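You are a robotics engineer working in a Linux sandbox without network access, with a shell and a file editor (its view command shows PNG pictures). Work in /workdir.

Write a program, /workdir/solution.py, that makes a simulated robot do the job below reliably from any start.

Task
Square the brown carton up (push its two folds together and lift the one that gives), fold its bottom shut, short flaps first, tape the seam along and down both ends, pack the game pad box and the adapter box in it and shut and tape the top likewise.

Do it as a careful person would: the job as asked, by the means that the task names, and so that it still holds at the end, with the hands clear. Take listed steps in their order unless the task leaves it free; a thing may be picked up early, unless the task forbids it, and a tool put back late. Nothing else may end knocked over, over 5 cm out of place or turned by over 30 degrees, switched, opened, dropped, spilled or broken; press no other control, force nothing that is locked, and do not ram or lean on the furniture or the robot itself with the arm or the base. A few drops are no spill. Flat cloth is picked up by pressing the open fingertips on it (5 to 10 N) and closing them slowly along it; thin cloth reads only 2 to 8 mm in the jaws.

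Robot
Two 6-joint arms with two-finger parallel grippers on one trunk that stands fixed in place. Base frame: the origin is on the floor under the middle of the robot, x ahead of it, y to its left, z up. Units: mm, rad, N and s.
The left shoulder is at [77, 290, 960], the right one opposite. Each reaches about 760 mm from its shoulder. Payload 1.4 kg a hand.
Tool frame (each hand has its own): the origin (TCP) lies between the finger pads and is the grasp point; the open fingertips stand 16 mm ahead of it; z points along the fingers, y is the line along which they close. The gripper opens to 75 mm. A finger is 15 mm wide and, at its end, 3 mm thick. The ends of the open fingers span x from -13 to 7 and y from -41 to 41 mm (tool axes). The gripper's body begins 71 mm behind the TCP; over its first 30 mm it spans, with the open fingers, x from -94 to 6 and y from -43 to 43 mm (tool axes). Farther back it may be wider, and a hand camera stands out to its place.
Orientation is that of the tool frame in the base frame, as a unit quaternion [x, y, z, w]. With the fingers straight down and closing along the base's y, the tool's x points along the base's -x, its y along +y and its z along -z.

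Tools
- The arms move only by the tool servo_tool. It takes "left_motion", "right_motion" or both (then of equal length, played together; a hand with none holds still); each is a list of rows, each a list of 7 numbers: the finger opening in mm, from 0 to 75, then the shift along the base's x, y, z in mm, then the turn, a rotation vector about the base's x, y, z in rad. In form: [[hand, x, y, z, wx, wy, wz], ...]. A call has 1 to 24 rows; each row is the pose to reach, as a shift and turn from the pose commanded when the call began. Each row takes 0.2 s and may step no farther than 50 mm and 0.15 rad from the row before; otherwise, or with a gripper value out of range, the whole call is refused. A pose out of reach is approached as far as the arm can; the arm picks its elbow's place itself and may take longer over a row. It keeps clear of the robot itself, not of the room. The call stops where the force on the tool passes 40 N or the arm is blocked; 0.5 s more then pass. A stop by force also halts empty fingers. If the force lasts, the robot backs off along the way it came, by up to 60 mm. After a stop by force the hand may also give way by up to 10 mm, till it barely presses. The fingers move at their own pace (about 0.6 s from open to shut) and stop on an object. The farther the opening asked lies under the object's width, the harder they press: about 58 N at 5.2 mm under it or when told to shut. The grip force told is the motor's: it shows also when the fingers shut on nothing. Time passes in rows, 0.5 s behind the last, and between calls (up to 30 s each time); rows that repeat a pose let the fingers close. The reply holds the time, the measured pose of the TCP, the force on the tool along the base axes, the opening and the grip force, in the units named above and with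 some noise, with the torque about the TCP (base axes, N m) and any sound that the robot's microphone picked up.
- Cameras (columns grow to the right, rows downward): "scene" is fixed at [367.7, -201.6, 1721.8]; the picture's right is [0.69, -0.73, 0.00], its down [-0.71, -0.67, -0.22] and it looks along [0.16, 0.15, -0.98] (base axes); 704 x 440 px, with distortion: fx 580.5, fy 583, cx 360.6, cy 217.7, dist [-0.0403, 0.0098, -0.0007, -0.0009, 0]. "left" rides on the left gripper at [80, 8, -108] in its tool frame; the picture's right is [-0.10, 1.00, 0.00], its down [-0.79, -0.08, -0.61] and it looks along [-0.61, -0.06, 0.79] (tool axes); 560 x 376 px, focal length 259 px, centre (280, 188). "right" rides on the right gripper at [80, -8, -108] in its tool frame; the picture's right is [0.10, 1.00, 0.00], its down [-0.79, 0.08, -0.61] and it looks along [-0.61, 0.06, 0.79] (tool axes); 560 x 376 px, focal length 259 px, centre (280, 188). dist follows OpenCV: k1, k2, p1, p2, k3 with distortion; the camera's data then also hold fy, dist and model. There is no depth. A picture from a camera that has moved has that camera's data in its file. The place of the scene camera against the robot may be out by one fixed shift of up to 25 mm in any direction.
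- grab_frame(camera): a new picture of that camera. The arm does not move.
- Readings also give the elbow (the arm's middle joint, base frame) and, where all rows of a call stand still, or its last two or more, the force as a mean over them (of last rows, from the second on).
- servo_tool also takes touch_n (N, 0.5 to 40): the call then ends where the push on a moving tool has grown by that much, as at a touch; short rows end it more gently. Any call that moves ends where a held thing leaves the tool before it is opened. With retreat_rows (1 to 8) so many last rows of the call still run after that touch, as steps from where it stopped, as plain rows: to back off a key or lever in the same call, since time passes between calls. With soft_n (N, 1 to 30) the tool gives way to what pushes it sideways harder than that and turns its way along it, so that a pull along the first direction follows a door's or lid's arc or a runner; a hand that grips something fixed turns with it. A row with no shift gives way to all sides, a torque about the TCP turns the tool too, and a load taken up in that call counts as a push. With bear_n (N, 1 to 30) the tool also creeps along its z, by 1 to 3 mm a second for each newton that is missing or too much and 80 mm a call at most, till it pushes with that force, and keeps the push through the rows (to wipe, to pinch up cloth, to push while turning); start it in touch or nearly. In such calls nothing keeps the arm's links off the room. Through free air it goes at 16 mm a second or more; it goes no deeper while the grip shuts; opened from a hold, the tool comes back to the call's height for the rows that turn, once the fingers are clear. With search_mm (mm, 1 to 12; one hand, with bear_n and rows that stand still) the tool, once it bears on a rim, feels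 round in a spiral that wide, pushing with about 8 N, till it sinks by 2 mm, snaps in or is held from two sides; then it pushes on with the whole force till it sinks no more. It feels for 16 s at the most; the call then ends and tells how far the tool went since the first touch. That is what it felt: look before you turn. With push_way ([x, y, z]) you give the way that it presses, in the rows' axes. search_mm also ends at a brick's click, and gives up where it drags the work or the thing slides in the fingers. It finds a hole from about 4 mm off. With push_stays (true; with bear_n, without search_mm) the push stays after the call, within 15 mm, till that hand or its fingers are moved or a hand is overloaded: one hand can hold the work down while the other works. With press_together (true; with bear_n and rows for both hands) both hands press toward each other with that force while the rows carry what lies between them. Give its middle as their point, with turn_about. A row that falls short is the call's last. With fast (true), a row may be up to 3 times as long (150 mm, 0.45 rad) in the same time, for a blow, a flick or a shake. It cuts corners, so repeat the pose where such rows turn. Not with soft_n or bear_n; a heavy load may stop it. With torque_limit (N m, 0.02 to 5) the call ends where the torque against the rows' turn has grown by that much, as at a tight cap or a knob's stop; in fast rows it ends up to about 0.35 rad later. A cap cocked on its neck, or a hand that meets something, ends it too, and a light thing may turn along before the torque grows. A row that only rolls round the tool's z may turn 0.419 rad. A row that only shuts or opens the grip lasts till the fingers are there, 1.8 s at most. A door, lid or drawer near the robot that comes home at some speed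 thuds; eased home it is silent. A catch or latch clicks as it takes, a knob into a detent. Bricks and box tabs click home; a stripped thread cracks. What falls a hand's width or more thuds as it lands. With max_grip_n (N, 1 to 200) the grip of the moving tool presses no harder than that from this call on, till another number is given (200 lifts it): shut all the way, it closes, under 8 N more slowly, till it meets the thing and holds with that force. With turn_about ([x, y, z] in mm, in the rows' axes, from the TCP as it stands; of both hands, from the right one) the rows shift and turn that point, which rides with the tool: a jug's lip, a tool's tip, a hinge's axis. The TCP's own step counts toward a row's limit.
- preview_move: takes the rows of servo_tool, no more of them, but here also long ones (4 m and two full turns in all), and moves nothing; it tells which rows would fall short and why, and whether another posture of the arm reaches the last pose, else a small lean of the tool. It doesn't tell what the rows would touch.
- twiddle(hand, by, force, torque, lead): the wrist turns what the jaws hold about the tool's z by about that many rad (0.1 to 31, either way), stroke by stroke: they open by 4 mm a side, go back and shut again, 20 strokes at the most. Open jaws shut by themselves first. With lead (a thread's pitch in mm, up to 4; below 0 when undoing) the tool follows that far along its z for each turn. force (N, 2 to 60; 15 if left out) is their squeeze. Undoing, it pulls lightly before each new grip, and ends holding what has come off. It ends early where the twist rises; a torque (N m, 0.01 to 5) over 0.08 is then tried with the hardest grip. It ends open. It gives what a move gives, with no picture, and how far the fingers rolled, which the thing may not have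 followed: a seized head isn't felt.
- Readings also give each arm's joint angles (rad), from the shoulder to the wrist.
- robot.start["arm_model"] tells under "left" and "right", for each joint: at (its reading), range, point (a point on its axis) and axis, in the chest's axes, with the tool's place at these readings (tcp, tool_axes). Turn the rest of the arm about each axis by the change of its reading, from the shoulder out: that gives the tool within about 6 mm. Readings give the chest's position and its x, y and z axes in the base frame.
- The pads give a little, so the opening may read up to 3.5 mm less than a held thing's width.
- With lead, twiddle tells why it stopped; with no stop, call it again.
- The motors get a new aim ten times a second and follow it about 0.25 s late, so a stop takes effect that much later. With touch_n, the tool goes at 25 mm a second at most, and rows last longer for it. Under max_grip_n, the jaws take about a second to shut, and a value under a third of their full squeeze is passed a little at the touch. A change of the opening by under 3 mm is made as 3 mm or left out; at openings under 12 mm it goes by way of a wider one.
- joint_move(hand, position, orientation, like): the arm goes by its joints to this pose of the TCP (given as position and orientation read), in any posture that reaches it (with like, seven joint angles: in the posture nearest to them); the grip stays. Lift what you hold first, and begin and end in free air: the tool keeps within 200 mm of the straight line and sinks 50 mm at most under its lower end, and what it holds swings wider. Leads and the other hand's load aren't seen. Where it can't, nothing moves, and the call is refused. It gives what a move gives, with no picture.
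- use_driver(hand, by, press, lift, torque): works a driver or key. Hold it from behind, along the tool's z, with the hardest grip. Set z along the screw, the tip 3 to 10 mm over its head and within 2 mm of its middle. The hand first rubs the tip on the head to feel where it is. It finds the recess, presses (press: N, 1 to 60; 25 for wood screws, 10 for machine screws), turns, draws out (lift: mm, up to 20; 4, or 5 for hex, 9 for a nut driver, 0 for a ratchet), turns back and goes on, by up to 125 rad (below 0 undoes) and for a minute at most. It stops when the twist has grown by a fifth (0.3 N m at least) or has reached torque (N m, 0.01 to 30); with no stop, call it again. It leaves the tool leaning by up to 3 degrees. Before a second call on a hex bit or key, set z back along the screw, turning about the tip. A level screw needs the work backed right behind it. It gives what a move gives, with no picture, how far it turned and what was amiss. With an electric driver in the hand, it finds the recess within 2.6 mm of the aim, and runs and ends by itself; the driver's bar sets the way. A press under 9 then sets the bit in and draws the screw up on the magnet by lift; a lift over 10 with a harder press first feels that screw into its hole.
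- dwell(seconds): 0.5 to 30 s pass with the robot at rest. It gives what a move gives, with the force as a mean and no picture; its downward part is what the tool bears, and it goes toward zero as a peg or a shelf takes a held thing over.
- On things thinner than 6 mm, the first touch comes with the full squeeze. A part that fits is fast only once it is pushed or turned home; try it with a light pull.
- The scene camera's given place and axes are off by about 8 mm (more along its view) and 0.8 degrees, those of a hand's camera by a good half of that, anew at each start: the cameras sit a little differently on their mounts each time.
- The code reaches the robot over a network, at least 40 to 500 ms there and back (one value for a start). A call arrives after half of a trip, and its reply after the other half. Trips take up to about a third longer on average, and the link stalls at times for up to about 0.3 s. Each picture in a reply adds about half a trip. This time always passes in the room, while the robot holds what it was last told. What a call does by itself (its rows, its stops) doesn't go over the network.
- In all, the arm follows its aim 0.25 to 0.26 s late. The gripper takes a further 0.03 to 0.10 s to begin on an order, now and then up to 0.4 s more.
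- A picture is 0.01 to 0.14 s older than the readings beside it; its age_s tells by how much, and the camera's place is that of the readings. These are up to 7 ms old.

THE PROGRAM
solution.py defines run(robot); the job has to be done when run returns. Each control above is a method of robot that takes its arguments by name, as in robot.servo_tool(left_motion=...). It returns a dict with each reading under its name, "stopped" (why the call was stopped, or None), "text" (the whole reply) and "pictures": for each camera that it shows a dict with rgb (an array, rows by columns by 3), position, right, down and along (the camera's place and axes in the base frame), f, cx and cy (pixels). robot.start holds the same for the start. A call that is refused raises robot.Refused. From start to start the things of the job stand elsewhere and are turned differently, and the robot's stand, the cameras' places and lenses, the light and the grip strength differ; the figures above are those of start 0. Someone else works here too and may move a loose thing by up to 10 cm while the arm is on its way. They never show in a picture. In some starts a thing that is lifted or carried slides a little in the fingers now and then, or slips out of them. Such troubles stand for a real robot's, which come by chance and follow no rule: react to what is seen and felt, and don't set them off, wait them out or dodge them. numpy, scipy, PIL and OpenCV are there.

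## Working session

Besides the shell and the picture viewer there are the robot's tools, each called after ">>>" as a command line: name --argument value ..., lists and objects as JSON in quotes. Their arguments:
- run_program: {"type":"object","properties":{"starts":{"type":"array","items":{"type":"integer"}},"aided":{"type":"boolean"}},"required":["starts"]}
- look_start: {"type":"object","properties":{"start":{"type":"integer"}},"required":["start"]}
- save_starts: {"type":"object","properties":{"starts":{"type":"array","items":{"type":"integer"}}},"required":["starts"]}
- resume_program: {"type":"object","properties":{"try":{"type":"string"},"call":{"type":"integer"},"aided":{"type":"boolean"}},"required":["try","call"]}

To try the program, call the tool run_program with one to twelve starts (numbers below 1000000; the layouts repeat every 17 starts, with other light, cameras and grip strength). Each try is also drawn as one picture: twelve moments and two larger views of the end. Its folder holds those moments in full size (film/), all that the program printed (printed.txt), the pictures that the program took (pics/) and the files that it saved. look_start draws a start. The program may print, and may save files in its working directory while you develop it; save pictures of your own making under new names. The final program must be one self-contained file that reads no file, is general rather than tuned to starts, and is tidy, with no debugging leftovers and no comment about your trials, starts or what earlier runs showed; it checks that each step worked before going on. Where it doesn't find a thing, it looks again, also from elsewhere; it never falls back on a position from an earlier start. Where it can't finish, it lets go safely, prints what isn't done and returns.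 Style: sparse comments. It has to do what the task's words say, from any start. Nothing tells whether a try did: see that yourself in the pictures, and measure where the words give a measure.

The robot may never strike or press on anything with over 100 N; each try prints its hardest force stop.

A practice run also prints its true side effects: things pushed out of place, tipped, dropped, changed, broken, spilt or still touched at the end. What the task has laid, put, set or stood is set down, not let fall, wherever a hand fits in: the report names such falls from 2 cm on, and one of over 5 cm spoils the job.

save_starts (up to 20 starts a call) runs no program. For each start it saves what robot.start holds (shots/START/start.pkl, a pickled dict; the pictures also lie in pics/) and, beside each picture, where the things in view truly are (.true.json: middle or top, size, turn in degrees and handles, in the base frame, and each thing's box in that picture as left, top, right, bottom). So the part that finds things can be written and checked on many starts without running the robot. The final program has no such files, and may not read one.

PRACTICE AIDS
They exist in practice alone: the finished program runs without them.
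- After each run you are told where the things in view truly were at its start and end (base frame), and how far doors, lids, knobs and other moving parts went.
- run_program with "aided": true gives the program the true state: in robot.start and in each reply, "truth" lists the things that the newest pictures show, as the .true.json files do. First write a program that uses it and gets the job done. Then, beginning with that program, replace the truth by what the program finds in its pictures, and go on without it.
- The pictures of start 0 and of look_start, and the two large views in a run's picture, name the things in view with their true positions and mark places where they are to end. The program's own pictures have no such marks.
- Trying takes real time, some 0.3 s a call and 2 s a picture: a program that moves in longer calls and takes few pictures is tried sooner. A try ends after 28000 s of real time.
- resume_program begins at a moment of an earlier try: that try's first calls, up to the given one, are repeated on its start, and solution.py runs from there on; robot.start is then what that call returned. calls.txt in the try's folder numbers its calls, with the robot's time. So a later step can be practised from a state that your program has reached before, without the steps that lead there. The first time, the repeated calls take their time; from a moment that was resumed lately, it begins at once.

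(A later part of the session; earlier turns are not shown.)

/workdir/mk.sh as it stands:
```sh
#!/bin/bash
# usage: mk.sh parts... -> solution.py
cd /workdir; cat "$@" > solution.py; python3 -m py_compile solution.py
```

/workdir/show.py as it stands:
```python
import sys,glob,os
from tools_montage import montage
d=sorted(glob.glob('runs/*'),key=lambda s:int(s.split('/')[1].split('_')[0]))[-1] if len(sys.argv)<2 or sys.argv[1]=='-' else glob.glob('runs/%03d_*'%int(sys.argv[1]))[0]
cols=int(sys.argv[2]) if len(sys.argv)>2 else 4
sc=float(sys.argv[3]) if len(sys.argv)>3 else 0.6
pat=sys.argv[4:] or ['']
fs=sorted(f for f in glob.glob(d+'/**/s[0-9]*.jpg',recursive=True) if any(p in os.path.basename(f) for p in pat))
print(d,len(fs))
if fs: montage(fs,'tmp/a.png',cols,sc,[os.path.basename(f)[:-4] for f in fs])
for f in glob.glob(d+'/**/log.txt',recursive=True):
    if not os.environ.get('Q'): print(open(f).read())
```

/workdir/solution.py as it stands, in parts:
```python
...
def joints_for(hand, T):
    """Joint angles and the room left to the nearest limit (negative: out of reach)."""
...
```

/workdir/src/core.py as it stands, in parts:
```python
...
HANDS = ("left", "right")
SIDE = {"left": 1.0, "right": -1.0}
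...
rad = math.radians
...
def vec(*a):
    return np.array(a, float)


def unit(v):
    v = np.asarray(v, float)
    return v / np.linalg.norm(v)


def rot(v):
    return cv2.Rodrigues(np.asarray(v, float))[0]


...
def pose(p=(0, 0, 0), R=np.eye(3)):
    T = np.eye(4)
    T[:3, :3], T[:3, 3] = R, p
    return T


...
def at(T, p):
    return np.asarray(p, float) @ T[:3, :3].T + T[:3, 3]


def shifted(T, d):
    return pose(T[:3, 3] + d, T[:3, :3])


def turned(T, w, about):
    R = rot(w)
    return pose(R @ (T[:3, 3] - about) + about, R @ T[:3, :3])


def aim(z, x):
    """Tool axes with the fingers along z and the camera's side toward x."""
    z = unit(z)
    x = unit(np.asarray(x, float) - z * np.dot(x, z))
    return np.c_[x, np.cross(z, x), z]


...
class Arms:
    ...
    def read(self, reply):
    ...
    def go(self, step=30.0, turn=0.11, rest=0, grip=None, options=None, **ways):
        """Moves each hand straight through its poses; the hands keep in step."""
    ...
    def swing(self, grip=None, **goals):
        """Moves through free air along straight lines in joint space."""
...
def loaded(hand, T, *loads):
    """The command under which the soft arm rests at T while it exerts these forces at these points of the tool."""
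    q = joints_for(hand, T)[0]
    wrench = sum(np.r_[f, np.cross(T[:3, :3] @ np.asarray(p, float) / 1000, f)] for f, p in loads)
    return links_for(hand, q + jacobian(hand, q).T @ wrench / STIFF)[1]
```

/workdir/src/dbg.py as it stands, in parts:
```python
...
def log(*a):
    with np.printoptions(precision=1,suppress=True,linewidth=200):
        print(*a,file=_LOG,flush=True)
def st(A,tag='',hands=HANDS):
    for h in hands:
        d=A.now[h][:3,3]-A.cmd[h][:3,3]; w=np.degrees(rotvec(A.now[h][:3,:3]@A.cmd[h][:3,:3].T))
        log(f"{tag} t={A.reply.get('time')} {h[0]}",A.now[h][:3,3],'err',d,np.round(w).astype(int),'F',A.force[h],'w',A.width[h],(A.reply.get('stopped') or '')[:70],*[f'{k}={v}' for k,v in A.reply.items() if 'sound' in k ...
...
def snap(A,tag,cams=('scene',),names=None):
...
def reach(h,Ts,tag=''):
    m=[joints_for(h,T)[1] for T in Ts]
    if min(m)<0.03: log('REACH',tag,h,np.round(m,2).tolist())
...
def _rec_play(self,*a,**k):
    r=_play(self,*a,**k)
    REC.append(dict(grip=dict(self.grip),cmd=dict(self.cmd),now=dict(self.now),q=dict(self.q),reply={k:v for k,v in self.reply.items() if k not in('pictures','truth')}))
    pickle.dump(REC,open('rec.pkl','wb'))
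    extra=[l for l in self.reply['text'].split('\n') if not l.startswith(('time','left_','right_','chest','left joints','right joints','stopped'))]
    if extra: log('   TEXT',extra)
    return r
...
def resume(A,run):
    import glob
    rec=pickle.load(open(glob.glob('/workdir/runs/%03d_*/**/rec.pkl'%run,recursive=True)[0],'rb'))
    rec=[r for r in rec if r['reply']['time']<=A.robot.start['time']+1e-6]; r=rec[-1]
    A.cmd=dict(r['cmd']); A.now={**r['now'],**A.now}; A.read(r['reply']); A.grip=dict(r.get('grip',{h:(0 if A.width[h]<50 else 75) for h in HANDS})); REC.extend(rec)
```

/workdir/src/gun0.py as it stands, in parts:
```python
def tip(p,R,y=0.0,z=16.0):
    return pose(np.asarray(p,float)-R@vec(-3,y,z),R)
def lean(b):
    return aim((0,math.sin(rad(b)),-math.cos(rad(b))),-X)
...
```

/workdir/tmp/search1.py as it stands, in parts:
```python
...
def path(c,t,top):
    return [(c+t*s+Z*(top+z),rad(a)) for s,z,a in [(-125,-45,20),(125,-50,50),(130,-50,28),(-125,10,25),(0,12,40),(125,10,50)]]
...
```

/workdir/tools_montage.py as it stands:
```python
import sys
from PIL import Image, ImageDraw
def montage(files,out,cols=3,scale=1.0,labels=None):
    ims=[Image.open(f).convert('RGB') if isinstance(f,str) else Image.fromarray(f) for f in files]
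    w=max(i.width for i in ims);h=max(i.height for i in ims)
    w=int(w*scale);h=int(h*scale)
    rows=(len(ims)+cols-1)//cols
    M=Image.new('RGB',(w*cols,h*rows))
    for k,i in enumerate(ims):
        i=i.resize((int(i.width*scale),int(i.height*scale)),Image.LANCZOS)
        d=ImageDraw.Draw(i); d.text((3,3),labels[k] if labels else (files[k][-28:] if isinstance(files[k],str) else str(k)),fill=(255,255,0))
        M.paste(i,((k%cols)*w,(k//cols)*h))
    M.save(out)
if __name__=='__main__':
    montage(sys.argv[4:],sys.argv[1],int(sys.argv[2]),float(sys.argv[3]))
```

View /workdir/tmp/a.png

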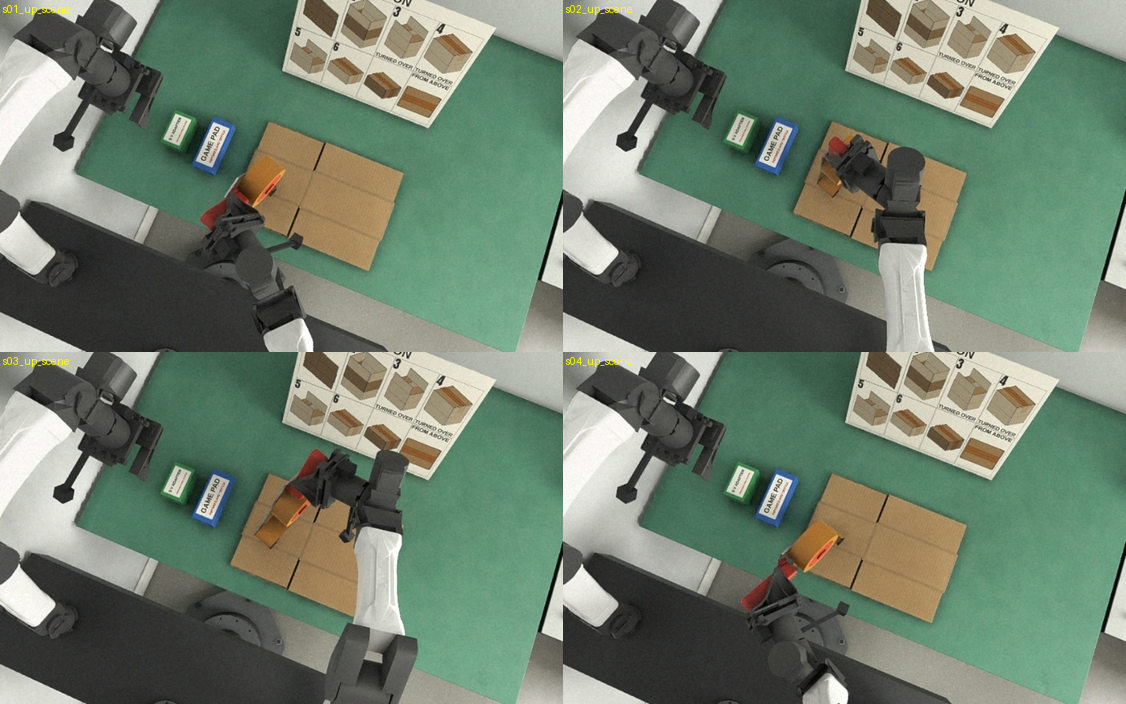

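```bash
cd /workdir
sed -i "s/if not l.startswith(('time',/if not l.startswith(('stops so far','time',/" src/dbg.py
cat > src/e4.py <<'E'
def run(robot):
    A=Arms(robot)
    PT=vec(-3,0,16)
    L=lambda y,z,b=-28: tip((440,y,z),lean(b))
    Rr=lambda y,z,b=-8: tip((440,y,z),lean(b))
    tips=lambda: [at(A.now[h],PT) for h in HANDS]
    A.swing(left=L(45,860),right=Rr(-375,860),grip={'left':0,'right':0})
    A.go(left=L(42,755),right=Rr(-375,755),rest=1)
    A.go(left=L(42,724),right=Rr(-375,724),step=5,rest=2)
    zl,zr=[t[2] for t in tips()]
    A.go(left=L(42,zl-3),right=Rr(-375,zr+0),step=5,rest=2)
    A.go(left=L(20,zl-3),right=Rr(-350,zr+0),step=3,rest=2)
    yl,yr=[t[1] for t in tips()]; log(zl,zr,*tips())
    def at_(th,f):
        c,s=math.cos(rad(th)),math.sin(rad(th))
        sh=np.interp(th,[30,90],[0,-130])
        Tl=L(yl+sh+np.interp(th,[30,60,115],[0,-5,5]),zl+np.interp(th,[30,50],[1,14]),np.interp(th,[50,115],[-28,-55]))
        r=np.interp(th,[30,90],[163,152])
        Tr=Rr(yr+sh+163-r*c-3*s,zr+r*s-5*max(c,0)+np.interp(th,[90,170],[0,6]),np.interp(th,[40,115],[-8,-40]))
        d=unit(vec(0,220+160*c,-160*s))
        if th>115: return None,loaded('right',Tr,(vec(0,1.5,-f),PT))
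        return loaded('left',Tl,(vec(0,-f*d[1],-4*(th<35)),PT)),loaded('right',Tr,(f*d,PT))
    def arc(ths,fs=None,tag=None):
        fs=fs or [np.interp(t,[8,15,30,60],[22,16,7,4]) for t in ths]
        w=[at_(t,f) for t,f in zip(ths,fs)]
        if ths[0]>115: A.go(right=[b for a,b in w],step=10,rest=2)
        else: A.go(left=[a for a,b in w],right=[b for a,b in w],step=10,rest=2)
        if tag: log(ths[-1],*tips(),A.force['left'],A.force['right'],A.reply['stopped']); snap(A,f'{tag}{ths[-1]}')
    arc([2,2,8,15],[6,10,22,18])
    arc([22,30,45,60,75,90],None,'th')
    arc([100,115],None,'th')
    arc([116],[8],'th')
    A.go(left=[shifted(A.now['left'],vec(0,60,30)),L(200,950)])
    snap(A,'alone')
    arc([125,135],[7,6],'th')
    arc([145,155],[5,5],'th')
    arc([165],[5],'th')
    arc([150,135,120,105,90,75],[1,1,1,0,0,0],'back')
    A.go(right=shifted(A.cmd['right'],vec(0,-60,80)));snap(A,'free')
    robot.dwell(seconds=20); snap(A,'wait')
E
./mk.sh src/core.py src/dbg.py src/gun0.py src/e4.py
```

```text
(no output)
```

>>> run_program --starts '[15]' --aided true

```text
start 15: the program ran to its end; ended at 63 s after 27 calls; force stops 0; side effects: none; picture: runs/014_start15/film.png
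truly, at the start (base frame, mm): brown carton middle [440.0, -85.0, 742.0], turned -90.0 degrees; game pad box middle [450.0, 125.0, 760.0], turned -90.0 degrees; brown carton inside top [395.0, -85.0, 823.0], turned -90.0 degrees; adapter box middle [450.0, 220.0, 765.0], turned -90.0 degrees; red tape gun middle [460.0, -494.0, 769.0], turned 0.0 degrees; brown carton right bottom flap middle [353.0, -275.0, 745.0], turned to -0.0 degrees (shut 90.0, open 0.0); brown carton back bottom flap middle [349.0, -245.0, 751.0], turned to 0.0 degrees (shut 90.0, open 0.0); brown carton left bottom flap middle [353.0, -55.0, 748.0], turned to 0.0 degrees (shut 90.0, open 0.0); brown carton left wall middle [440.0, -55.0, 748.0], turned to 2.0 degrees (shut 90.0, open 0.0); brown carton front bottom flap middle [349.0, -85.0, 742.0], turned to 0.0 degrees (shut 90.0, open 0.0); brown carton back wall middle [440.0, -245.0, 751.0], turned to 178.0 degrees (shut 90.0, open 0.0); brown carton left top flap middle [527.0, -55.0, 748.0], turned to 0.0 degrees (shut 90.0, open 0.0); brown carton front top flap middle [531.0, -85.0, 742.0], turned to 0.0 degrees (shut 90.0, open 0.0); brown carton back top flap middle [531.0, -245.0, 751.0], turned to 0.0 degrees (shut 90.0, open 0.0)
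truly, at the end (base frame, mm): brown carton middle [447.0, -189.0, 742.0], turned -89.0 degrees; game pad box middle [450.0, 125.0, 760.0], turned -90.0 degrees; brown carton inside top [402.0, -190.0, 823.0], turned -89.0 degrees; adapter box middle [450.0, 220.0, 765.0], turned -90.0 degrees; brown carton right wall middle [449.0, -298.0, 824.0], turned to 91.8 degrees (shut 90.0, open 0.0); brown carton right bottom flap middle [362.0, -300.0, 824.0], turned to -0.0 degrees (shut 90.0, open 0.0); brown carton right top flap middle [536.0, -296.0, 824.0], turned to -0.0 degrees (shut 90.0, open 0.0); brown carton back wall middle [446.0, -184.0, 905.0], turned to 88.2 degrees (shut 90.0, open 0.0); brown carton back bottom flap middle [355.0, -186.0, 905.0], turned to 0.0 degrees (shut 90.0, open 0.0); red tape gun middle [460.0, -494.0, 769.0], turned 0.0 degrees; brown carton back top flap middle [538.0, -182.0, 905.0], turned to -0.0 degrees (shut 90.0, open 0.0); brown carton left wall middle [444.0, -75.0, 824.0], turned to 91.8 degrees (shut 90.0, open 0.0); brown carton front bottom flap middle [355.0, -191.0, 742.0], turned to 0.0 degrees (shut 90.0, open 0.0); brown carton left bottom flap middle [357.0, -77.0, 824.0], turned to -0.0 degrees (shut 90.0, open 0.0); brown carton front top flap middle [538.0, -187.0, 742.0], turned to 0.0 degrees (shut 90.0, open 0.0); brown carton left top flap middle [531.0, -74.0, 824.0], turned to 1.2 degrees (shut 90.0, open 0.0)
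truly, parts that move: brown carton right bottom flap turns from 90 (shut) to 0 (open) degrees: -0 at the start, -0 to -0 on the way, -0 at the end; brown carton back bottom flap turns from 90 (shut) to 0 (open) degrees: 0 at the start, 0 to 0 on the way, 0 at the end; brown carton left bottom flap turns from 90 (shut) to 0 (open) degrees: 0 at the start, 0 to 0 on the way, -0 at the end; brown carton left wall turns from 90 (shut) to 0 (open) degrees: 2 at the start, 2 to 135 on the way, 91.8 at the end; brown carton front bottom flap turns from 90 (shut) to 0 (open) degrees: 0 at the start, 0 to 0 on the way, 0 at the end; brown carton back wall turns from 90 (shut) to 0 (open) degrees: 178 at the start, 45 to 178 on the way, 88.2 at the end; brown carton left top flap turns from 90 (shut) to 0 (open) degrees: 0 at the start, 0 to 2.3 on the way, 1.2 at the end; brown carton front top flap turns from 90 (shut) to 0 (open) degrees: 0 at the start, 0 to 0 on the way, 0 at the end
```

```bash
cd /workdir; python3 show.py - 4 0.55
```

```text
runs/014_start15 10
735.3911205560278 739.4618187669789 [439.8  26.7 735.6] [ 441.2 -359.4  740.4]
90 [440.2 -95.9 741.8] [ 438.6 -327.7  899. ] [-3.3  5.9  0.3] [-1.6 -2.8  5.3] None
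   th90 lW=90.3 ncarton[438, -205, 747] y-91.0 t3
115 [ 438.  -102.5  748.7] [ 438.6 -255.2  874.5] [ 0.5  0.5 -0.5] [-3.9 -2.9  1.8] None
   th115 lW=125.8 rW=125.8 ncarton[437, -212, 752] y-90.0 t5
116 [ 438.2 -102.3  748.7] [ 439.9 -248.4  861. ] [ 0.3  0.9 -0.8] [-3.4 -2.2  3.4] None
   th116 lT=2.3 lW=135 rW=135 ncarton[438, -223, 754] y-90.0 t7
   alone lW=130.1 rW=130.1 ncarton[440, -221, 742] y-90.0 t0
135 [438.8 198.5 947.5] [ 441.9 -218.8  846.7] [ 0.2  0.  -0.2] [-3.4 -4.4  5. ] None
   th135 lW=135 rW=135 ncarton[439, -205, 742] y-90.0 t0
155 [438.8 198.5 947.6] [ 442.  -210.6  846.4] [ 0.3 -0.2 -0.2] [-7.2 -9.3 15.3] None
   th155 lW=135 rW=135 ncarton[439, -197, 742] y-90.0 t0
165 [438.8 198.5 947.6] [ 450.5 -202.6  845.5] [ 0.3 -0.2 -0.3] [-13.9 -12.5  22.9] None
   th165 lW=135 rW=135 ncarton[447, -189, 742] y-89.0 t0
75 [438.9 198.5 947.7] [ 440.2 -337.1  886.6] [ 0.6 -0.3 -0.1] [ 4.2  1.2 -0.2] None
   back75 lW=91.8 ncarton[447, -189, 742] y-89.0 t0
   free lW=91.8 rW=91.8 ncarton[447, -189, 742] y-89.0 t0
   wait lW=91.8 rW=91.8 ncarton[447, -189, 742] y-89.0 t0
```

View /workdir/tmp/a.png

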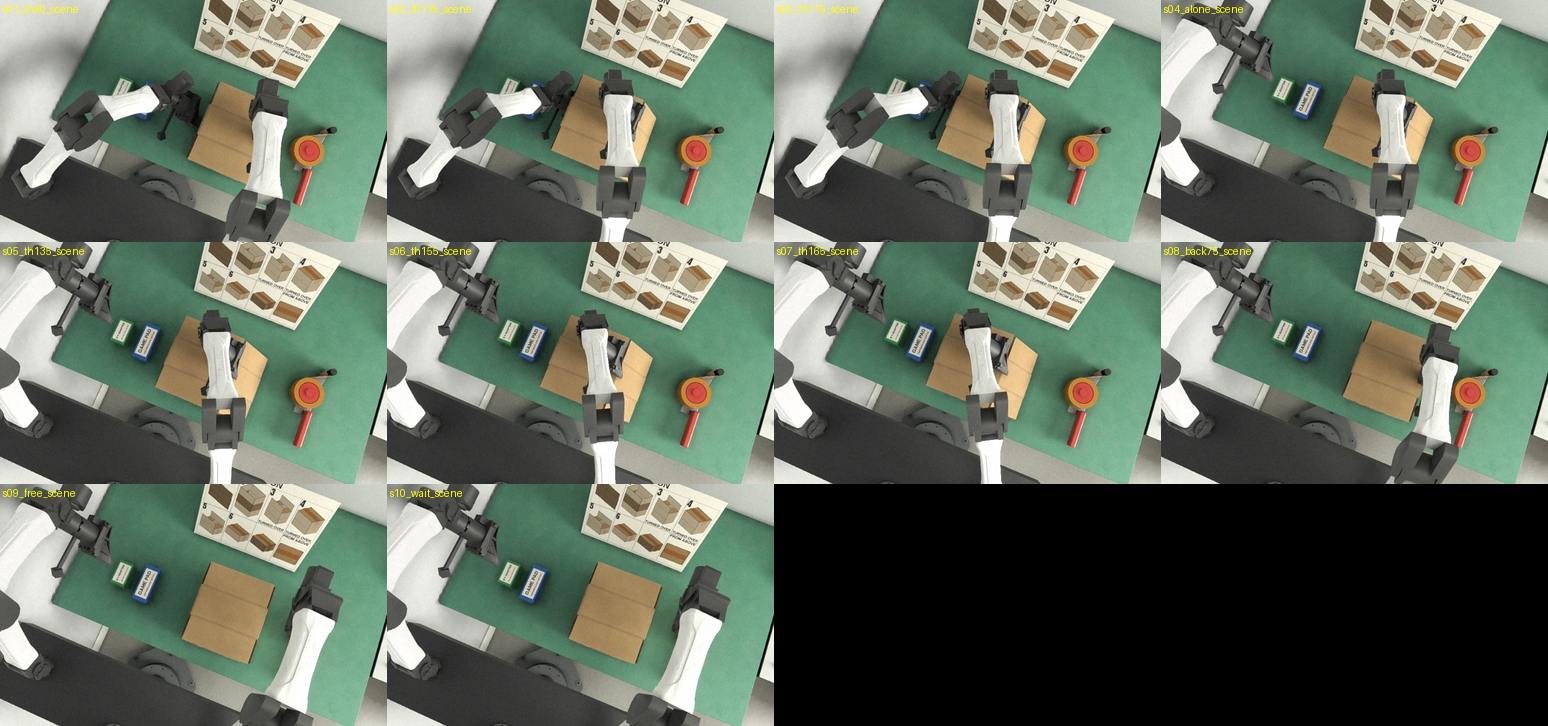

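```bash
cd /workdir
cat > src/e5.py <<'E'
PT=vec(-3,0,16)
def run(robot):
    A=Arms(robot); resume(A,14)
    C=pose((446.5,-187,823))
    def hands(C,out,f,d=rad(15),up=25,a=rad(38)):
        w={}
        for h in HANDS:
            n=-SIDE[h]*Y; dd=rot(Y*d)@X
            R=aim(n*math.cos(a)+dd*math.sin(a),n*math.sin(a)-dd*math.cos(a))
            p=vec(4,0,16)
            T=C@pose(-n*(113+out)+Z*up-R@p,R); reach(h,[T])
            w[h]=loaded(h,T,(C[:3,:3]@n*f,p))
        return w
    def through(ws,**k):
        A.go(**{h:[w[h] for w in ws] for h in HANDS},**k)
    w=hands(C,30,0)
    A.swing(grip={'left':55,'right':55},**{h:shifted(w[h],Z*70) for h in HANDS})
    through([w,hands(C,0,0),hands(C,0,6)],step=8,rest=2); st(A,'sq'); snap(A,'sq')
    C1=pose((440,-70,905))
    through([hands(c,0,6) for c in (shifted(C,Z*30),C1)],step=12,rest=2); snap(A,'lift')
    through([hands(turned(C1,Y*rad(t),C1[:3,3]),0,6) for t in range(10,91,10)],step=12,turn=0.07,rest=2); st(A,'turn'); snap(A,'turn')
    C2=pose((440,-70,868),rot(Y*rad(90)))
    through([hands(C2,0,6)],step=5,rest=2); snap(A,'down')
    through([hands(C2,0,0),hands(C2,35,0)],step=6,rest=2); snap(A,'free',('scene','left','right'))
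E
./mk.sh src/core.py src/dbg.py src/gun0.py src/e5.py
```

```text
(no output)
```

>>> resume_program --try "014_start15" --call 25 --aided true

```text
start 15: the program ran to its end; ended at 67 s after 14 calls; force stops 0; side effects: carton back is still touched; carton back top is still touched; picture: runs/015_start15/film.png
truly, at the start (base frame, mm): brown carton middle [440.0, -85.0, 742.0], turned -90.0 degrees; game pad box middle [450.0, 125.0, 760.0], turned -90.0 degrees; brown carton inside top [395.0, -85.0, 823.0], turned -90.0 degrees; adapter box middle [450.0, 220.0, 765.0], turned -90.0 degrees; red tape gun middle [460.0, -494.0, 769.0], turned 0.0 degrees; brown carton right bottom flap middle [353.0, -275.0, 745.0], turned to -0.0 degrees (shut 90.0, open 0.0); brown carton back bottom flap middle [349.0, -245.0, 751.0], turned to 0.0 degrees (shut 90.0, open 0.0); brown carton left bottom flap middle [353.0, -55.0, 748.0], turned to 0.0 degrees (shut 90.0, open 0.0); brown carton left wall middle [440.0, -55.0, 748.0], turned to 2.0 degrees (shut 90.0, open 0.0); brown carton front bottom flap middle [349.0, -85.0, 742.0], turned to 0.0 degrees (shut 90.0, open 0.0); brown carton back wall middle [440.0, -245.0, 751.0], turned to 178.0 degrees (shut 90.0, open 0.0); brown carton left top flap middle [527.0, -55.0, 748.0], turned to 0.0 degrees (shut 90.0, open 0.0); brown carton front top flap middle [531.0, -85.0, 742.0], turned to 0.0 degrees (shut 90.0, open 0.0); brown carton back top flap middle [531.0, -245.0, 751.0], turned to 0.0 degrees (shut 90.0, open 0.0)
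truly, at the end (base frame, mm): brown carton middle [413.0, -43.0, 749.0], turned -75.0 degrees; game pad box middle [450.0, 129.0, 760.0], turned -87.0 degrees; adapter box middle [450.0, 220.0, 765.0], turned -90.0 degrees; brown carton back top flap middle [513.0, 2.0, 896.0], turned to 6.4 degrees (shut 90.0, open 0.0); brown carton left top flap middle [474.0, 98.0, 820.0], turned to 1.6 degrees (shut 90.0, open 0.0); brown carton right wall middle [449.0, -140.0, 830.0], turned to 96.2 degrees (shut 90.0, open 0.0); brown carton back wall middle [426.0, -21.0, 911.0], turned to 83.8 degrees (shut 90.0, open 0.0); brown carton left wall middle [390.0, 76.0, 830.0], turned to 96.2 degrees (shut 90.0, open 0.0); brown carton right bottom flap middle [365.0, -163.0, 839.0], turned to 0.0 degrees (shut 90.0, open 0.0); brown carton right top flap middle [532.0, -117.0, 820.0], turned to -0.0 degrees (shut 90.0, open 0.0); brown carton left bottom flap middle [306.0, 53.0, 839.0], turned to -0.0 degrees (shut 90.0, open 0.0); brown carton back bottom flap middle [338.0, -45.0, 920.0], turned to 0.2 degrees (shut 90.0, open 0.0); brown carton front top flap middle [501.0, -19.0, 743.0], turned to 5.0 degrees (shut 90.0, open 0.0); brown carton front bottom flap middle [326.0, -66.0, 759.0], turned to 0.7 degrees (shut 90.0, open 0.0); red tape gun middle [460.0, -495.0, 769.0], turned 0.0 degrees; leaflet middle [810.0, -165.0, 873.0], turned -90.0 degrees
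truly, parts that move: brown carton right bottom flap turns from 90 (shut) to 0 (open) degrees: -0 at the start, -0 to -0 on the way, 0 at the end; brown carton back bottom flap turns from 90 (shut) to 0 (open) degrees: 0 at the start, 0 to 0.2 on the way, 0.2 at the end; brown carton left bottom flap turns from 90 (shut) to 0 (open) degrees: 0 at the start, 0 to 0 on the way, -0 at the end; brown carton left wall turns from 90 (shut) to 0 (open) degrees: 2 at the start, 2 to 135 on the way, 96.2 at the end; brown carton front bottom flap turns from 90 (shut) to 0 (open) degrees: 0 at the start, 0 to 0.7 on the way, 0.7 at the end; brown carton back wall turns from 90 (shut) to 0 (open) degrees: 178 at the start, 45 to 178 on the way, 83.8 at the end; brown carton left top flap turns from 90 (shut) to 0 (open) degrees: 0 at the start, 0 to 2.3 on the way, 1.6 at the end; brown carton front top flap turns from 90 (shut) to 0 (open) degrees: 0 at the start, 0 to 5 on the way, 5 at the end
```

```bash
cd /workdir; python3 show.py - 4 0.6
```

```text
runs/015_start15 7
sq t=50.4 l [436.7 -62.3 852.8] err [11.3 12.2 -5.2] [1 1 3] F [-0.6  6.2  0.1] w 54.7 
sq t=50.4 r [ 439.4 -313.4  849.5] err [  7.4 -13.5  -1.6] [-2 -1 -3] F [ 0.7 -5.6 -0.3] w 55.5 
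   sq lW=87.7 rW=87.7 ncarton[446, -183, 743] y-88.0 t0
   lift lW=85.1 rW=85.1 ncarton[435, -66, 818] y-86.0 t3
turn t=61.3 l [461.3  42.2 921. ] err [-0.4 -0.3  1.3] [0 0 0] F [-3.5 -0.5  0.4] w 54.7 
turn t=61.3 r [ 463.8 -182.9  919.9] err [-0.8 -0.2  2. ] [0 0 0] F [-3.6  0.9  0.4] w 55.1 
   turn lW=82.9 rW=82.9 ncarton[409, -40, 742] y-76.0 t0
   down bT=5.2 fT=2.5 lT=1.6 lW=80.5 rW=80.5 ncarton[409, -40, 744] y-76.0 t2
   free bT=6.4 fT=5 lT=1.6 lW=96.2 rW=96.2 ncarton[413, -43, 749] y-75.0 t6
```

View /workdir/tmp/a.png

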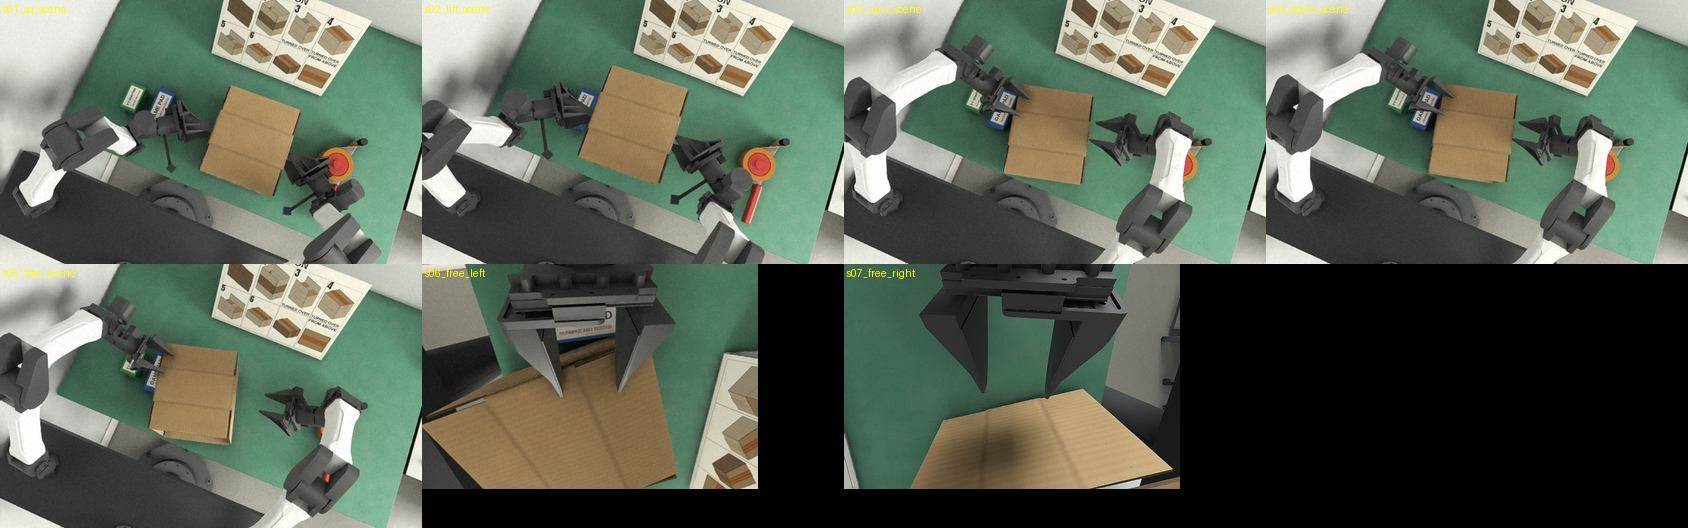

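```bash
cd /workdir; python3 - <<'E'
s=open('src/e5.py').read()
s=s.replace(',0,6)',',0,F)').replace("C=pose((446.5","F=12; C=pose((446.5")
s=s.replace("    through([hands(turned(C1,Y*rad(t),C1[:3,3]),0,F) for t in range(10,91,10)],step=12,turn=0.07,rest=2); st(A,'turn'); snap(A,'turn')\n",
"""    for t in range(15,91,15):
        through([hands(turned(C1,Y*rad(t),C1[:3,3]),0,F)],step=12,turn=0.07,rest=1); st(A,'turn%d'%t); snap(A,'turn%d'%t,names=('brown carton left wall','brown carton right wall'))
""").replace('(440,-70','(440,-90')
open('src/e5.py','w').write(s)
E
./mk.sh src/core.py src/dbg.py src/gun0.py src/e5.py
```

```text
(no output)
```

>>> resume_program --try "014_start15" --call 25 --aided true

```text
start 15: the program ran to its end; ended at 71 s after 23 calls; force stops 0; side effects: carton left bottom is still touched; carton back is still touched; picture: runs/016_start15/film.png
truly, at the start (base frame, mm): brown carton middle [440.0, -85.0, 742.0], turned -90.0 degrees; game pad box middle [450.0, 125.0, 760.0], turned -90.0 degrees; brown carton inside top [395.0, -85.0, 823.0], turned -90.0 degrees; adapter box middle [450.0, 220.0, 765.0], turned -90.0 degrees; red tape gun middle [460.0, -494.0, 769.0], turned 0.0 degrees; brown carton right bottom flap middle [353.0, -275.0, 745.0], turned to -0.0 degrees (shut 90.0, open 0.0); brown carton back bottom flap middle [349.0, -245.0, 751.0], turned to 0.0 degrees (shut 90.0, open 0.0); brown carton left bottom flap middle [353.0, -55.0, 748.0], turned to 0.0 degrees (shut 90.0, open 0.0); brown carton left wall middle [440.0, -55.0, 748.0], turned to 2.0 degrees (shut 90.0, open 0.0); brown carton front bottom flap middle [349.0, -85.0, 742.0], turned to 0.0 degrees (shut 90.0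, open 0.0); brown carton back wall middle [440.0, -245.0, 751.0], turned to 178.0 degrees (shut 90.0, open 0.0); brown carton left top flap middle [527.0, -55.0, 748.0], turned to 0.0 degrees (shut 90.0, open 0.0); brown carton front top flap middle [531.0, -85.0, 742.0], turned to 0.0 degrees (shut 90.0, open 0.0); brown carton back top flap middle [531.0, -245.0, 751.0], turned to 0.0 degrees (shut 90.0, open 0.0)
truly, at the end (base frame, mm): brown carton middle [414.0, -80.0, 920.0], turned -49.0 degrees; game pad box middle [450.0, 125.0, 760.0], turned -90.0 degrees; brown carton inside top [482.0, -17.0, 936.0], turned -49.0 degrees; adapter box middle [450.0, 220.0, 765.0], turned -90.0 degrees; brown carton left bottom flap middle [430.0, 57.0, 959.0], turned to 1.2 degrees (shut 90.0, open 0.0); brown carton left wall middle [420.0, 26.0, 878.0], turned to 69.4 degrees (shut 90.0, open 0.0); brown carton right top flap middle [552.0, -172.0, 845.0], turned to -0.0 degrees (shut 90.0, open 0.0); brown carton back bottom flap middle [578.0, -1.0, 968.0], turned to -1.0 degrees (shut 90.0, open 0.0); brown carton back wall middle [567.0, -34.0, 884.0], turned to 110.6 degrees (shut 90.0, open 0.0); brown carton right wall middle [562.0, -140.0, 926.0], turned to 69.4 degrees (shut 90.0, open 0.0); brown carton front bottom flap middle [425.0, -46.0, 1004.0], turned to 0.3 degrees (shut 90.0, open 0.0); brown carton front top flap middle [405.0, -113.0, 835.0], turned to 0.4 degrees (shut 90.0, open 0.0); brown carton left top flap middle [411.0, -6.0, 797.0], turned to 1.2 degrees (shut 90.0, open 0.0); brown carton back top flap middle [556.0, -68.0, 800.0], turned to 2.8 degrees (shut 90.0, open 0.0); brown carton right bottom flap middle [571.0, -108.0,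 1007.0], turned to 1.0 degrees (shut 90.0, open 0.0); red tape gun middle [460.0, -495.0, 769.0], turned 0.0 degrees
truly, parts that move: brown carton right bottom flap turns from 90 (shut) to 0 (open) degrees: -0 at the start, -0 to 1 on the way, 1 at the end; brown carton back bottom flap turns from 90 (shut) to 0 (open) degrees: 0 at the start, -1 to 0 on the way, -1 at the end; brown carton left bottom flap turns from 90 (shut) to 0 (open) degrees: 0 at the start, 0 to 1.8 on the way, 1.2 at the end; brown carton left wall turns from 90 (shut) to 0 (open) degrees: 2 at the start, 2 to 91.8 on the way, 69.4 at the end; brown carton front bottom flap turns from 90 (shut) to 0 (open) degrees: 0 at the start, 0 to 0.3 on the way, 0.3 at the end; brown carton back wall turns from 90 (shut) to 0 (open) degrees: 178 at the start, 88.2 to 178 on the way, 110.6 at the end; brown carton left top flap turns from 90 (shut) to 0 (open) degrees: 0 at the start, 0 to 1.2 on the way, 1.2 at the end; brown carton front top flap turns from 90 (shut) to 0 (open) degrees: 0 at the start, 0 to 0.5 on the way, 0.4 at the end
```

```bash
cd /workdir; python3 show.py - 4 0.6
```

```text
runs/016_start15 12
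sq t=51.0 l [432.5 -64.5 853.2] err [ 22.5  24.6 -12.9] [2 1 6] F [-0.7 11.7  0.1] w 54.3 
sq t=51.0 r [ 440.  -312.7  848.7] err [ 16.4 -27.2  -4.2] [-5 -2 -6] F [ 1.8 -9.1 -1.9] w 55.5 
   sq lW=88 rW=88 ncarton[445, -183, 742] y-87.0 t0
   lift lW=51.4 rW=51.4 ncarton[383, -87, 877] y-60.0 t55
turn15 t=56.4 l [413.5  11.6 939.2] err [-2.   1.3 -6.3] [1 1 0] F [ 0.4  0.3 -1.2] w 54.3 
turn15 t=56.4 r [ 422.  -193.2  934.3] err [ 1.2 -2.3 -4. ] [ 0  1 -1] F [ 1.3 -1.7 -0.8] w 55.1 
   turn15 lW=51.5 rW=51.5 lW[357, -5, 889] yNone tNone rW[511, -167, 894] yNone tNone
turn30 t=58.0 l [424.6  10.2 943.5] err [-0.1  0.9 -4. ] [0 0 0] F [-0.7 -0.1 -1.3] w 54.7 
turn30 t=58.0 r [ 430.1 -191.7  941.5] err [-0.3 -1.8  1.6] [0 0 0] F [-1.3  0.9  0. ] w 55.1 
   turn30 lB=1.8 lW=50.4 rW=50.4 lW[355, -10, 872] yNone tNone rW[508, -172, 871] yNone tNone
turn45 t=59.8 l [432.9   8.3 949.3] err [-1.  -0.2  2.8] [0 0 0] F [-1.4 -0.3 -0.8] w 54.7 
turn45 t=59.8 r [ 440.2 -190.9  940.2] err [ 0.4 -1.8  1. ] [0 0 0] F [-0.9 -0.5  0.1] w 55.1 
   turn45 lW=51.3 rW=51.3 rW[511, -173, 871] yNone tNone lW[364, -5, 871] yNone tNone
turn60 t=61.5 l [441.4   8.4 944.5] err [-1.   0.6  1.7] [ 0 -1  0] F [-1.4  0.3 -1. ] w 54.7 
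turn60 t=61.5 r [ 448.2 -190.   937. ] err [-0.5 -1.7  0.8] [ 0  0 -1] F [-0.5 -0.4  0.5] w 55.1 
   turn60 lW=50.6 rW=50.6 lW[377, -4, 871] yNone tNone rW[523, -173, 871] yNone tNone
turn75 t=63.1 l [448.1   6.9 938.1] err [-1.4 -0.4  1.4] [0 0 0] F [-0.7  0.6  0.2] w 54.7 
turn75 t=63.1 r [ 456.8 -190.2  932.4] err [ 0.2 -2.4  1.3] [0 0 0] F [-2.  -0.5  0.3] w 55.1 
   turn75 lW=51.3 rW=51.3 lW[387, -6, 871] yNone tNone rW[537, -171, 871] yNone tNone
turn90 t=64.8 l [454.6   6.6 935. ] err [-0.3 -0.6  6. ] [-1 -1  0] F [-6.   1.   0.7] w 54.3 
turn90 t=64.8 r [ 464.3 -190.   928.6] err [ 1.3 -2.5  4.4] [ 0 -1  0] F [-2.6  0.2  0.1] w 55.1 
   turn90 lW=51.3 rW=51.3 lW[395, -7, 871] yNone tNone rW[548, -169, 871] yNone tNone
   down lW=49.8 rW=49.8 ncarton[394, -95, 871] y-46.0 t90
   free bT=2.8 lW=69.4 rW=69.4 ncarton[414, -80, 920] y-49.0 t108
```

View /workdir/tmp/a.png

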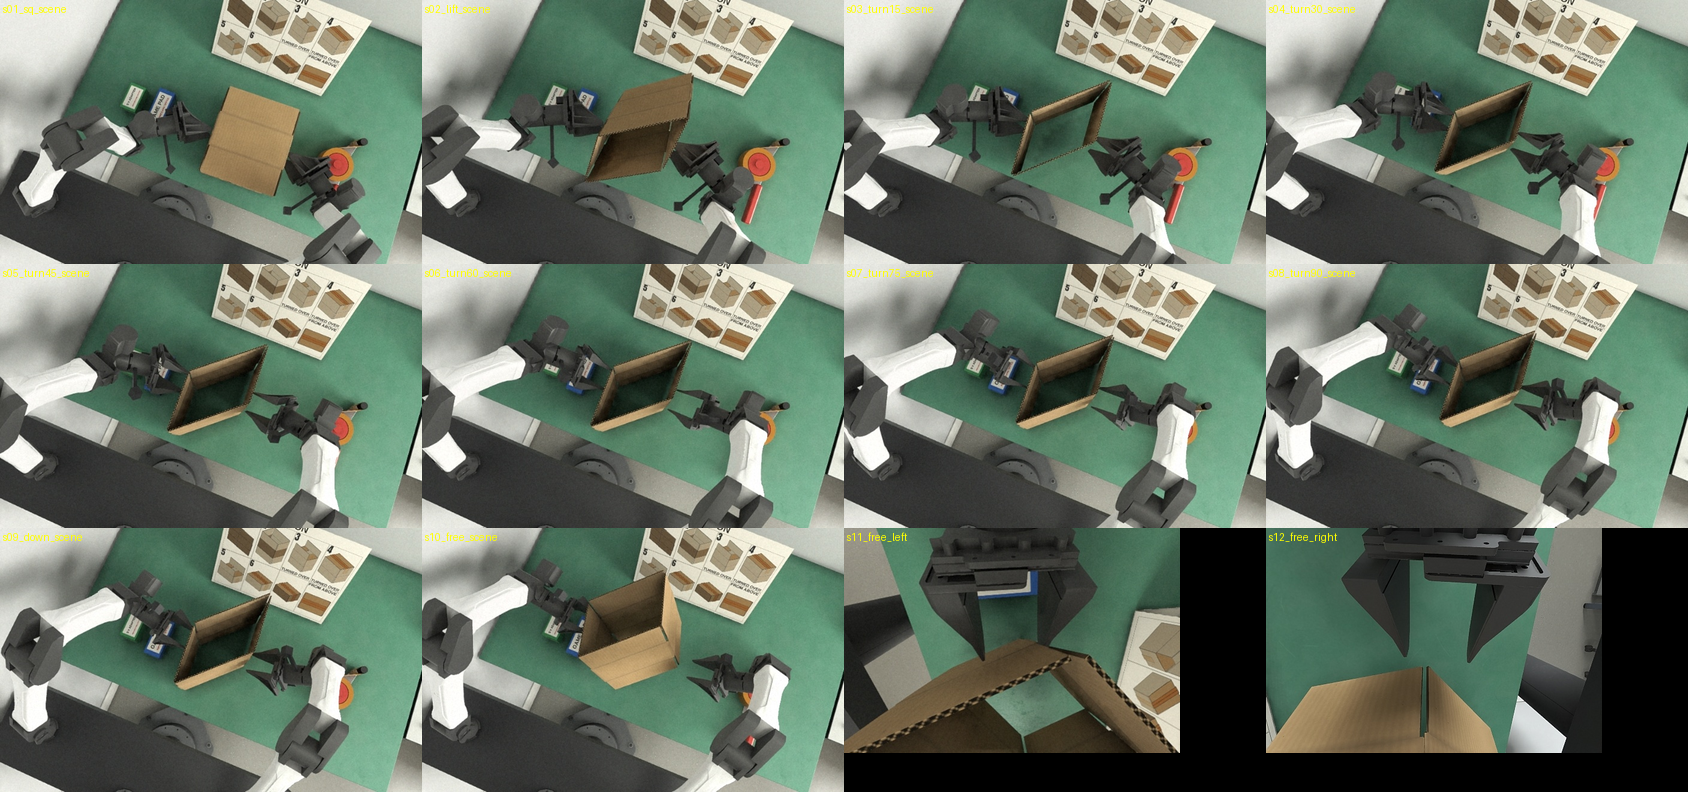

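```bash
cd /workdir
cat > tmp/t1.py <<'E'
import sys; sys.path.insert(0,'/workdir'); import os; os.chdir('/workdir/tmp')
from solution import *
np.set_printoptions(precision=2,suppress=True,linewidth=200)
for cx,cy in ((447,-187),(480,-100),(440,-60),(500,-60)):
  for tilt in (0,10,20):
    for depth in (25,50):
      for up in (0,35):
        ms=[]
        for h in HANDS:
            m=[]
            for t in (0,30,60,90):
                tt=rad(t); zc=740+131*math.sin(tt)+83*math.cos(tt)+(10 if t else 0)
                C=pose((cx-(cx-420)*t/90,cy,zc),rot(Y*tt))
                R=rot(Y*rad(tilt))@aim(X,Z)
                m.append(joints_for(h,C@pose((-127+depth,SIDE[h]*111.5,up),R))[1])
            ms.append(m)
        print(cx,cy,tilt,depth,up,np.array(ms).ravel())
E
python3 tmp/t1.py
```

```text
447 -187 0 25 0 [-1.08 -0.09 -0.06 -0.43 -1.41 -1.08 -1.08 -1.08]
447 -187 0 25 35 [-1.08 -0.16 -0.12 -0.77 -1.46 -1.08 -1.08 -1.08]
447 -187 0 50 0 [-1.08 -0.17 -0.08 -0.26 -1.27 -1.08 -1.08 -1.08]
447 -187 0 50 35 [-1.08 -0.23 -0.15 -0.58 -1.29 -1.08 -1.08 -1.08]
447 -187 10 25 0 [-0.56 -0.02 -0.07 -0.88 -1.33 -1.08 -1.08 -1.08]
447 -187 10 25 35 [-0.56 -0.07 -0.13 -1.26 -1.38 -1.08 -1.08 -1.08]
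447 -187 10 50 0 [-0.64 -0.08 -0.09 -0.69 -1.14 -1.08 -1.08 -1.08]
447 -187 10 50 35 [-0.64 -0.13 -0.15 -1.07 -1.14 -1.08 -1.08 -1.08]
447 -187 20 25 0 [-0.24  0.01 -0.1  -1.33 -1.18 -1.07 -1.08 -1.08]
447 -187 20 25 35 [-0.24 -0.04 -0.26 -1.76 -1.17 -1.08 -1.08 -1.08]
447 -187 20 50 0 [-0.34 -0.05 -0.12 -1.14 -1.08 -1.08 -1.08 -1.08]
447 -187 20 50 35 [-0.34 -0.09 -0.17 -1.57 -1.08 -1.08 -1.08 -1.08]
480 -100 0 25 0 [-1.08 -0.3  -0.21 -0.34 -1.08 -0.79 -0.73 -0.81]
480 -100 0 25 35 [-1.08 -0.36 -0.27 -0.39 -1.08 -0.82 -0.77 -0.84]
480 -100 0 50 0 [-1.08 -0.37 -0.23 -0.34 -1.08 -0.82 -0.75 -0.81]
480 -100 0 50 35 [-1.08 -0.42 -0.3  -0.39 -1.08 -0.85 -0.79 -0.84]
480 -100 10 25 0 [-0.75 -0.21 -0.22 -0.41 -0.98 -0.73 -0.74 -0.84]
480 -100 10 25 35 [-0.75 -0.26 -0.28 -0.45 -0.98 -0.77 -0.77 -0.86]
480 -100 10 50 0 [-0.8  -0.28 -0.24 -0.39 -0.99 -0.77 -0.75 -0.84]
480 -100 10 50 35 [-0.8  -0.32 -0.3  -0.44 -0.99 -0.8  -0.79 -0.86]
480 -100 20 25 0 [-0.49 -0.17 -0.25 -0.59 -0.88 -0.71 -0.76 -0.86]
480 -100 20 25 35 [-0.49 -0.22 -0.3  -0.91 -0.88 -0.74 -0.79 -0.88]
480 -100 20 50 0 [-0.56 -0.23 -0.27 -0.54 -0.91 -0.74 -0.77 -0.86]
480 -100 20 50 35 [-0.56 -0.27 -0.32 -0.72 -0.91 -0.77 -0.8  -0.88]
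440 -60 0 25 0 [-1.08 -0.28 -0.25 -0.42 -1.11 -0.59 -0.56 -0.7 ]
440 -60 0 25 35 [-1.08 -0.34 -0.32 -0.47 -1.11 -0.64 -0.62 -0.73]
440 -60 0 50 0 [-1.08 -0.36 -0.28 -0.42 -1.08 -0.65 -0.59 -0.7 ]
440 -60 0 50 35 [-1.08 -0.42 -0.35 -0.47 -1.08 -0.7  -0.64 -0.73]
440 -60 10 25 0 [-0.7  -0.19 -0.26 -0.47 -0.88 -0.51 -0.58 -0.73]
440 -60 10 25 35 [-0.7  -0.26 -0.33 -0.51 -0.88 -0.57 -0.63 -0.76]
440 -60 10 50 0 [-0.77 -0.27 -0.29 -0.47 -0.91 -0.58 -0.6  -0.73]
440 -60 10 50 35 [-0.77 -0.32 -0.35 -0.51 -0.91 -0.63 -0.65 -0.76]
440 -60 20 25 0 [-0.41 -0.16 -0.29 -0.62 -0.69 -0.48 -0.6  -0.77]
440 -60 20 25 35 [-0.41 -0.22 -0.35 -0.6  -0.69 -0.54 -0.65 -0.8 ]
440 -60 20 50 0 [-0.51 -0.23 -0.32 -0.53 -0.76 -0.55 -0.62 -0.77]
440 -60 20 50 35 [-0.51 -0.28 -0.38 -0.57 -0.76 -0.59 -0.67 -0.8 ]
500 -60 0 25 0 [-1.08 -0.42 -0.3  -0.42 -1.08 -0.7  -0.6  -0.7 ]
500 -60 0 25 35 [-1.08 -0.47 -0.36 -0.47 -1.08 -0.73 -0.66 -0.73]
500 -60 0 50 0 [-1.08 -0.48 -0.32 -0.42 -1.08 -0.74 -0.63 -0.7 ]
500 -60 0 50 35 [-1.08 -0.52 -0.39 -0.47 -1.08 -0.77 -0.67 -0.73]
500 -60 10 25 0 [-0.83 -0.33 -0.31 -0.47 -0.95 -0.63 -0.61 -0.73]
500 -60 10 25 35 [-0.83 -0.38 -0.37 -0.51 -0.95 -0.67 -0.66 -0.76]
500 -60 10 50 0 [-0.86 -0.39 -0.33 -0.47 -0.97 -0.67 -0.63 -0.73]
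500 -60 10 50 35 [-0.86 -0.43 -0.39 -0.51 -0.97 -0.71 -0.68 -0.76]
500 -60 20 25 0 [-0.61 -0.28 -0.33 -0.62 -0.82 -0.59 -0.64 -0.77]
500 -60 20 25 35 [-0.61 -0.33 -0.39 -0.6  -0.82 -0.63 -0.68 -0.8 ]
500 -60 20 50 0 [-0.67 -0.34 -0.36 -0.53 -0.86 -0.64 -0.65 -0.77]
500 -60 20 50 35 [-0.67 -0.38 -0.41 -0.57 -0.86 -0.67 -0.69 -0.8 ]
```

```bash
cd /workdir; sed -i 's/aim(X,Z)/aim(X,-Z)/; s/for up in (0,35)/for up in (35,)/' tmp/t1.py; python3 tmp/t1.py
```

```text
447 -187 0 25 35 [ 0.13  0.65 -0.16 -1.77 -1.51  0.45  0.66 -0.06]
447 -187 0 50 35 [ 0.16  0.67 -0.08 -1.58 -1.14  0.45  0.75  0.06]
447 -187 10 25 35 [ 0.34  0.8  -0.59 -2.23 -0.77  0.62  0.43 -0.47]
447 -187 10 50 35 [ 0.39  0.82 -0.52 -2.05 -0.44  0.64  0.51 -0.31]
447 -187 20 25 35 [ 0.47  0.59 -1.02 -2.67 -0.11  0.8   0.2  -0.61]
447 -187 20 50 35 [ 0.51  0.64 -0.96 -2.5  -0.01  0.82  0.28 -0.54]
480 -100 0 25 35 [-0.08  0.76  0.38 -0.93 -0.82  0.56  0.64 -0.11]
480 -100 0 50 35 [-0.04  0.79  0.47 -0.74 -0.65  0.57  0.72  0.03]
480 -100 10 25 35 [ 0.49  0.89  0.09 -1.39 -0.19  0.74  0.41 -0.46]
480 -100 10 50 35 [ 0.48  0.92  0.17 -1.21 -0.1   0.76  0.48 -0.42]
480 -100 20 25 35 [ 0.61  0.81 -0.3  -1.82  0.11  0.92  0.16 -0.72]
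480 -100 20 50 35 [ 0.66  0.86 -0.25 -1.66  0.19  0.95  0.24 -0.56]
440 -60 0 25 35 [-0.28  0.76  0.48 -0.62 -0.86  0.56  0.62 -0.18]
440 -60 0 50 35 [-0.23  0.8   0.56 -0.43 -0.72  0.57  0.7  -0.02]
440 -60 10 25 35 [ 0.41  0.9   0.24 -1.08 -0.13  0.74  0.39 -0.45]
440 -60 10 50 35 [ 0.37  0.93  0.32 -0.9  -0.08  0.75  0.47 -0.41]
440 -60 20 25 35 [ 0.5   0.86 -0.05 -1.51  0.08  0.91  0.16 -0.85]
440 -60 20 50 35 [ 0.54  0.92  0.04 -1.34  0.15  0.93  0.23 -0.68]
500 -60 0 25 35 [-0.17  0.83  0.46 -0.62 -0.55  0.65  0.61 -0.18]
500 -60 0 50 35 [-0.11  0.87  0.54 -0.43 -0.44  0.68  0.7  -0.02]
500 -60 10 25 35 [ 0.36  0.96  0.2  -1.08 -0.    0.84  0.37 -0.45]
500 -60 10 50 35 [ 0.37  0.98  0.27 -0.9   0.05  0.86  0.45 -0.41]
500 -60 20 25 35 [ 0.62  0.88 -0.26 -1.51  0.26  1.01  0.12 -0.85]
500 -60 20 50 35 [ 0.68  0.93 -0.09 -1.34  0.34  1.05  0.19 -0.68]
```

```bash
cd /workdir; sed -i 's/F=12/F=6/; s/(440,-90,905)/(440,-90,925)/; s/up=25/up=0/' src/e5.py; ./mk.sh src/core.py src/dbg.py src/gun0.py src/e5.py
```

```text
(no output)
```

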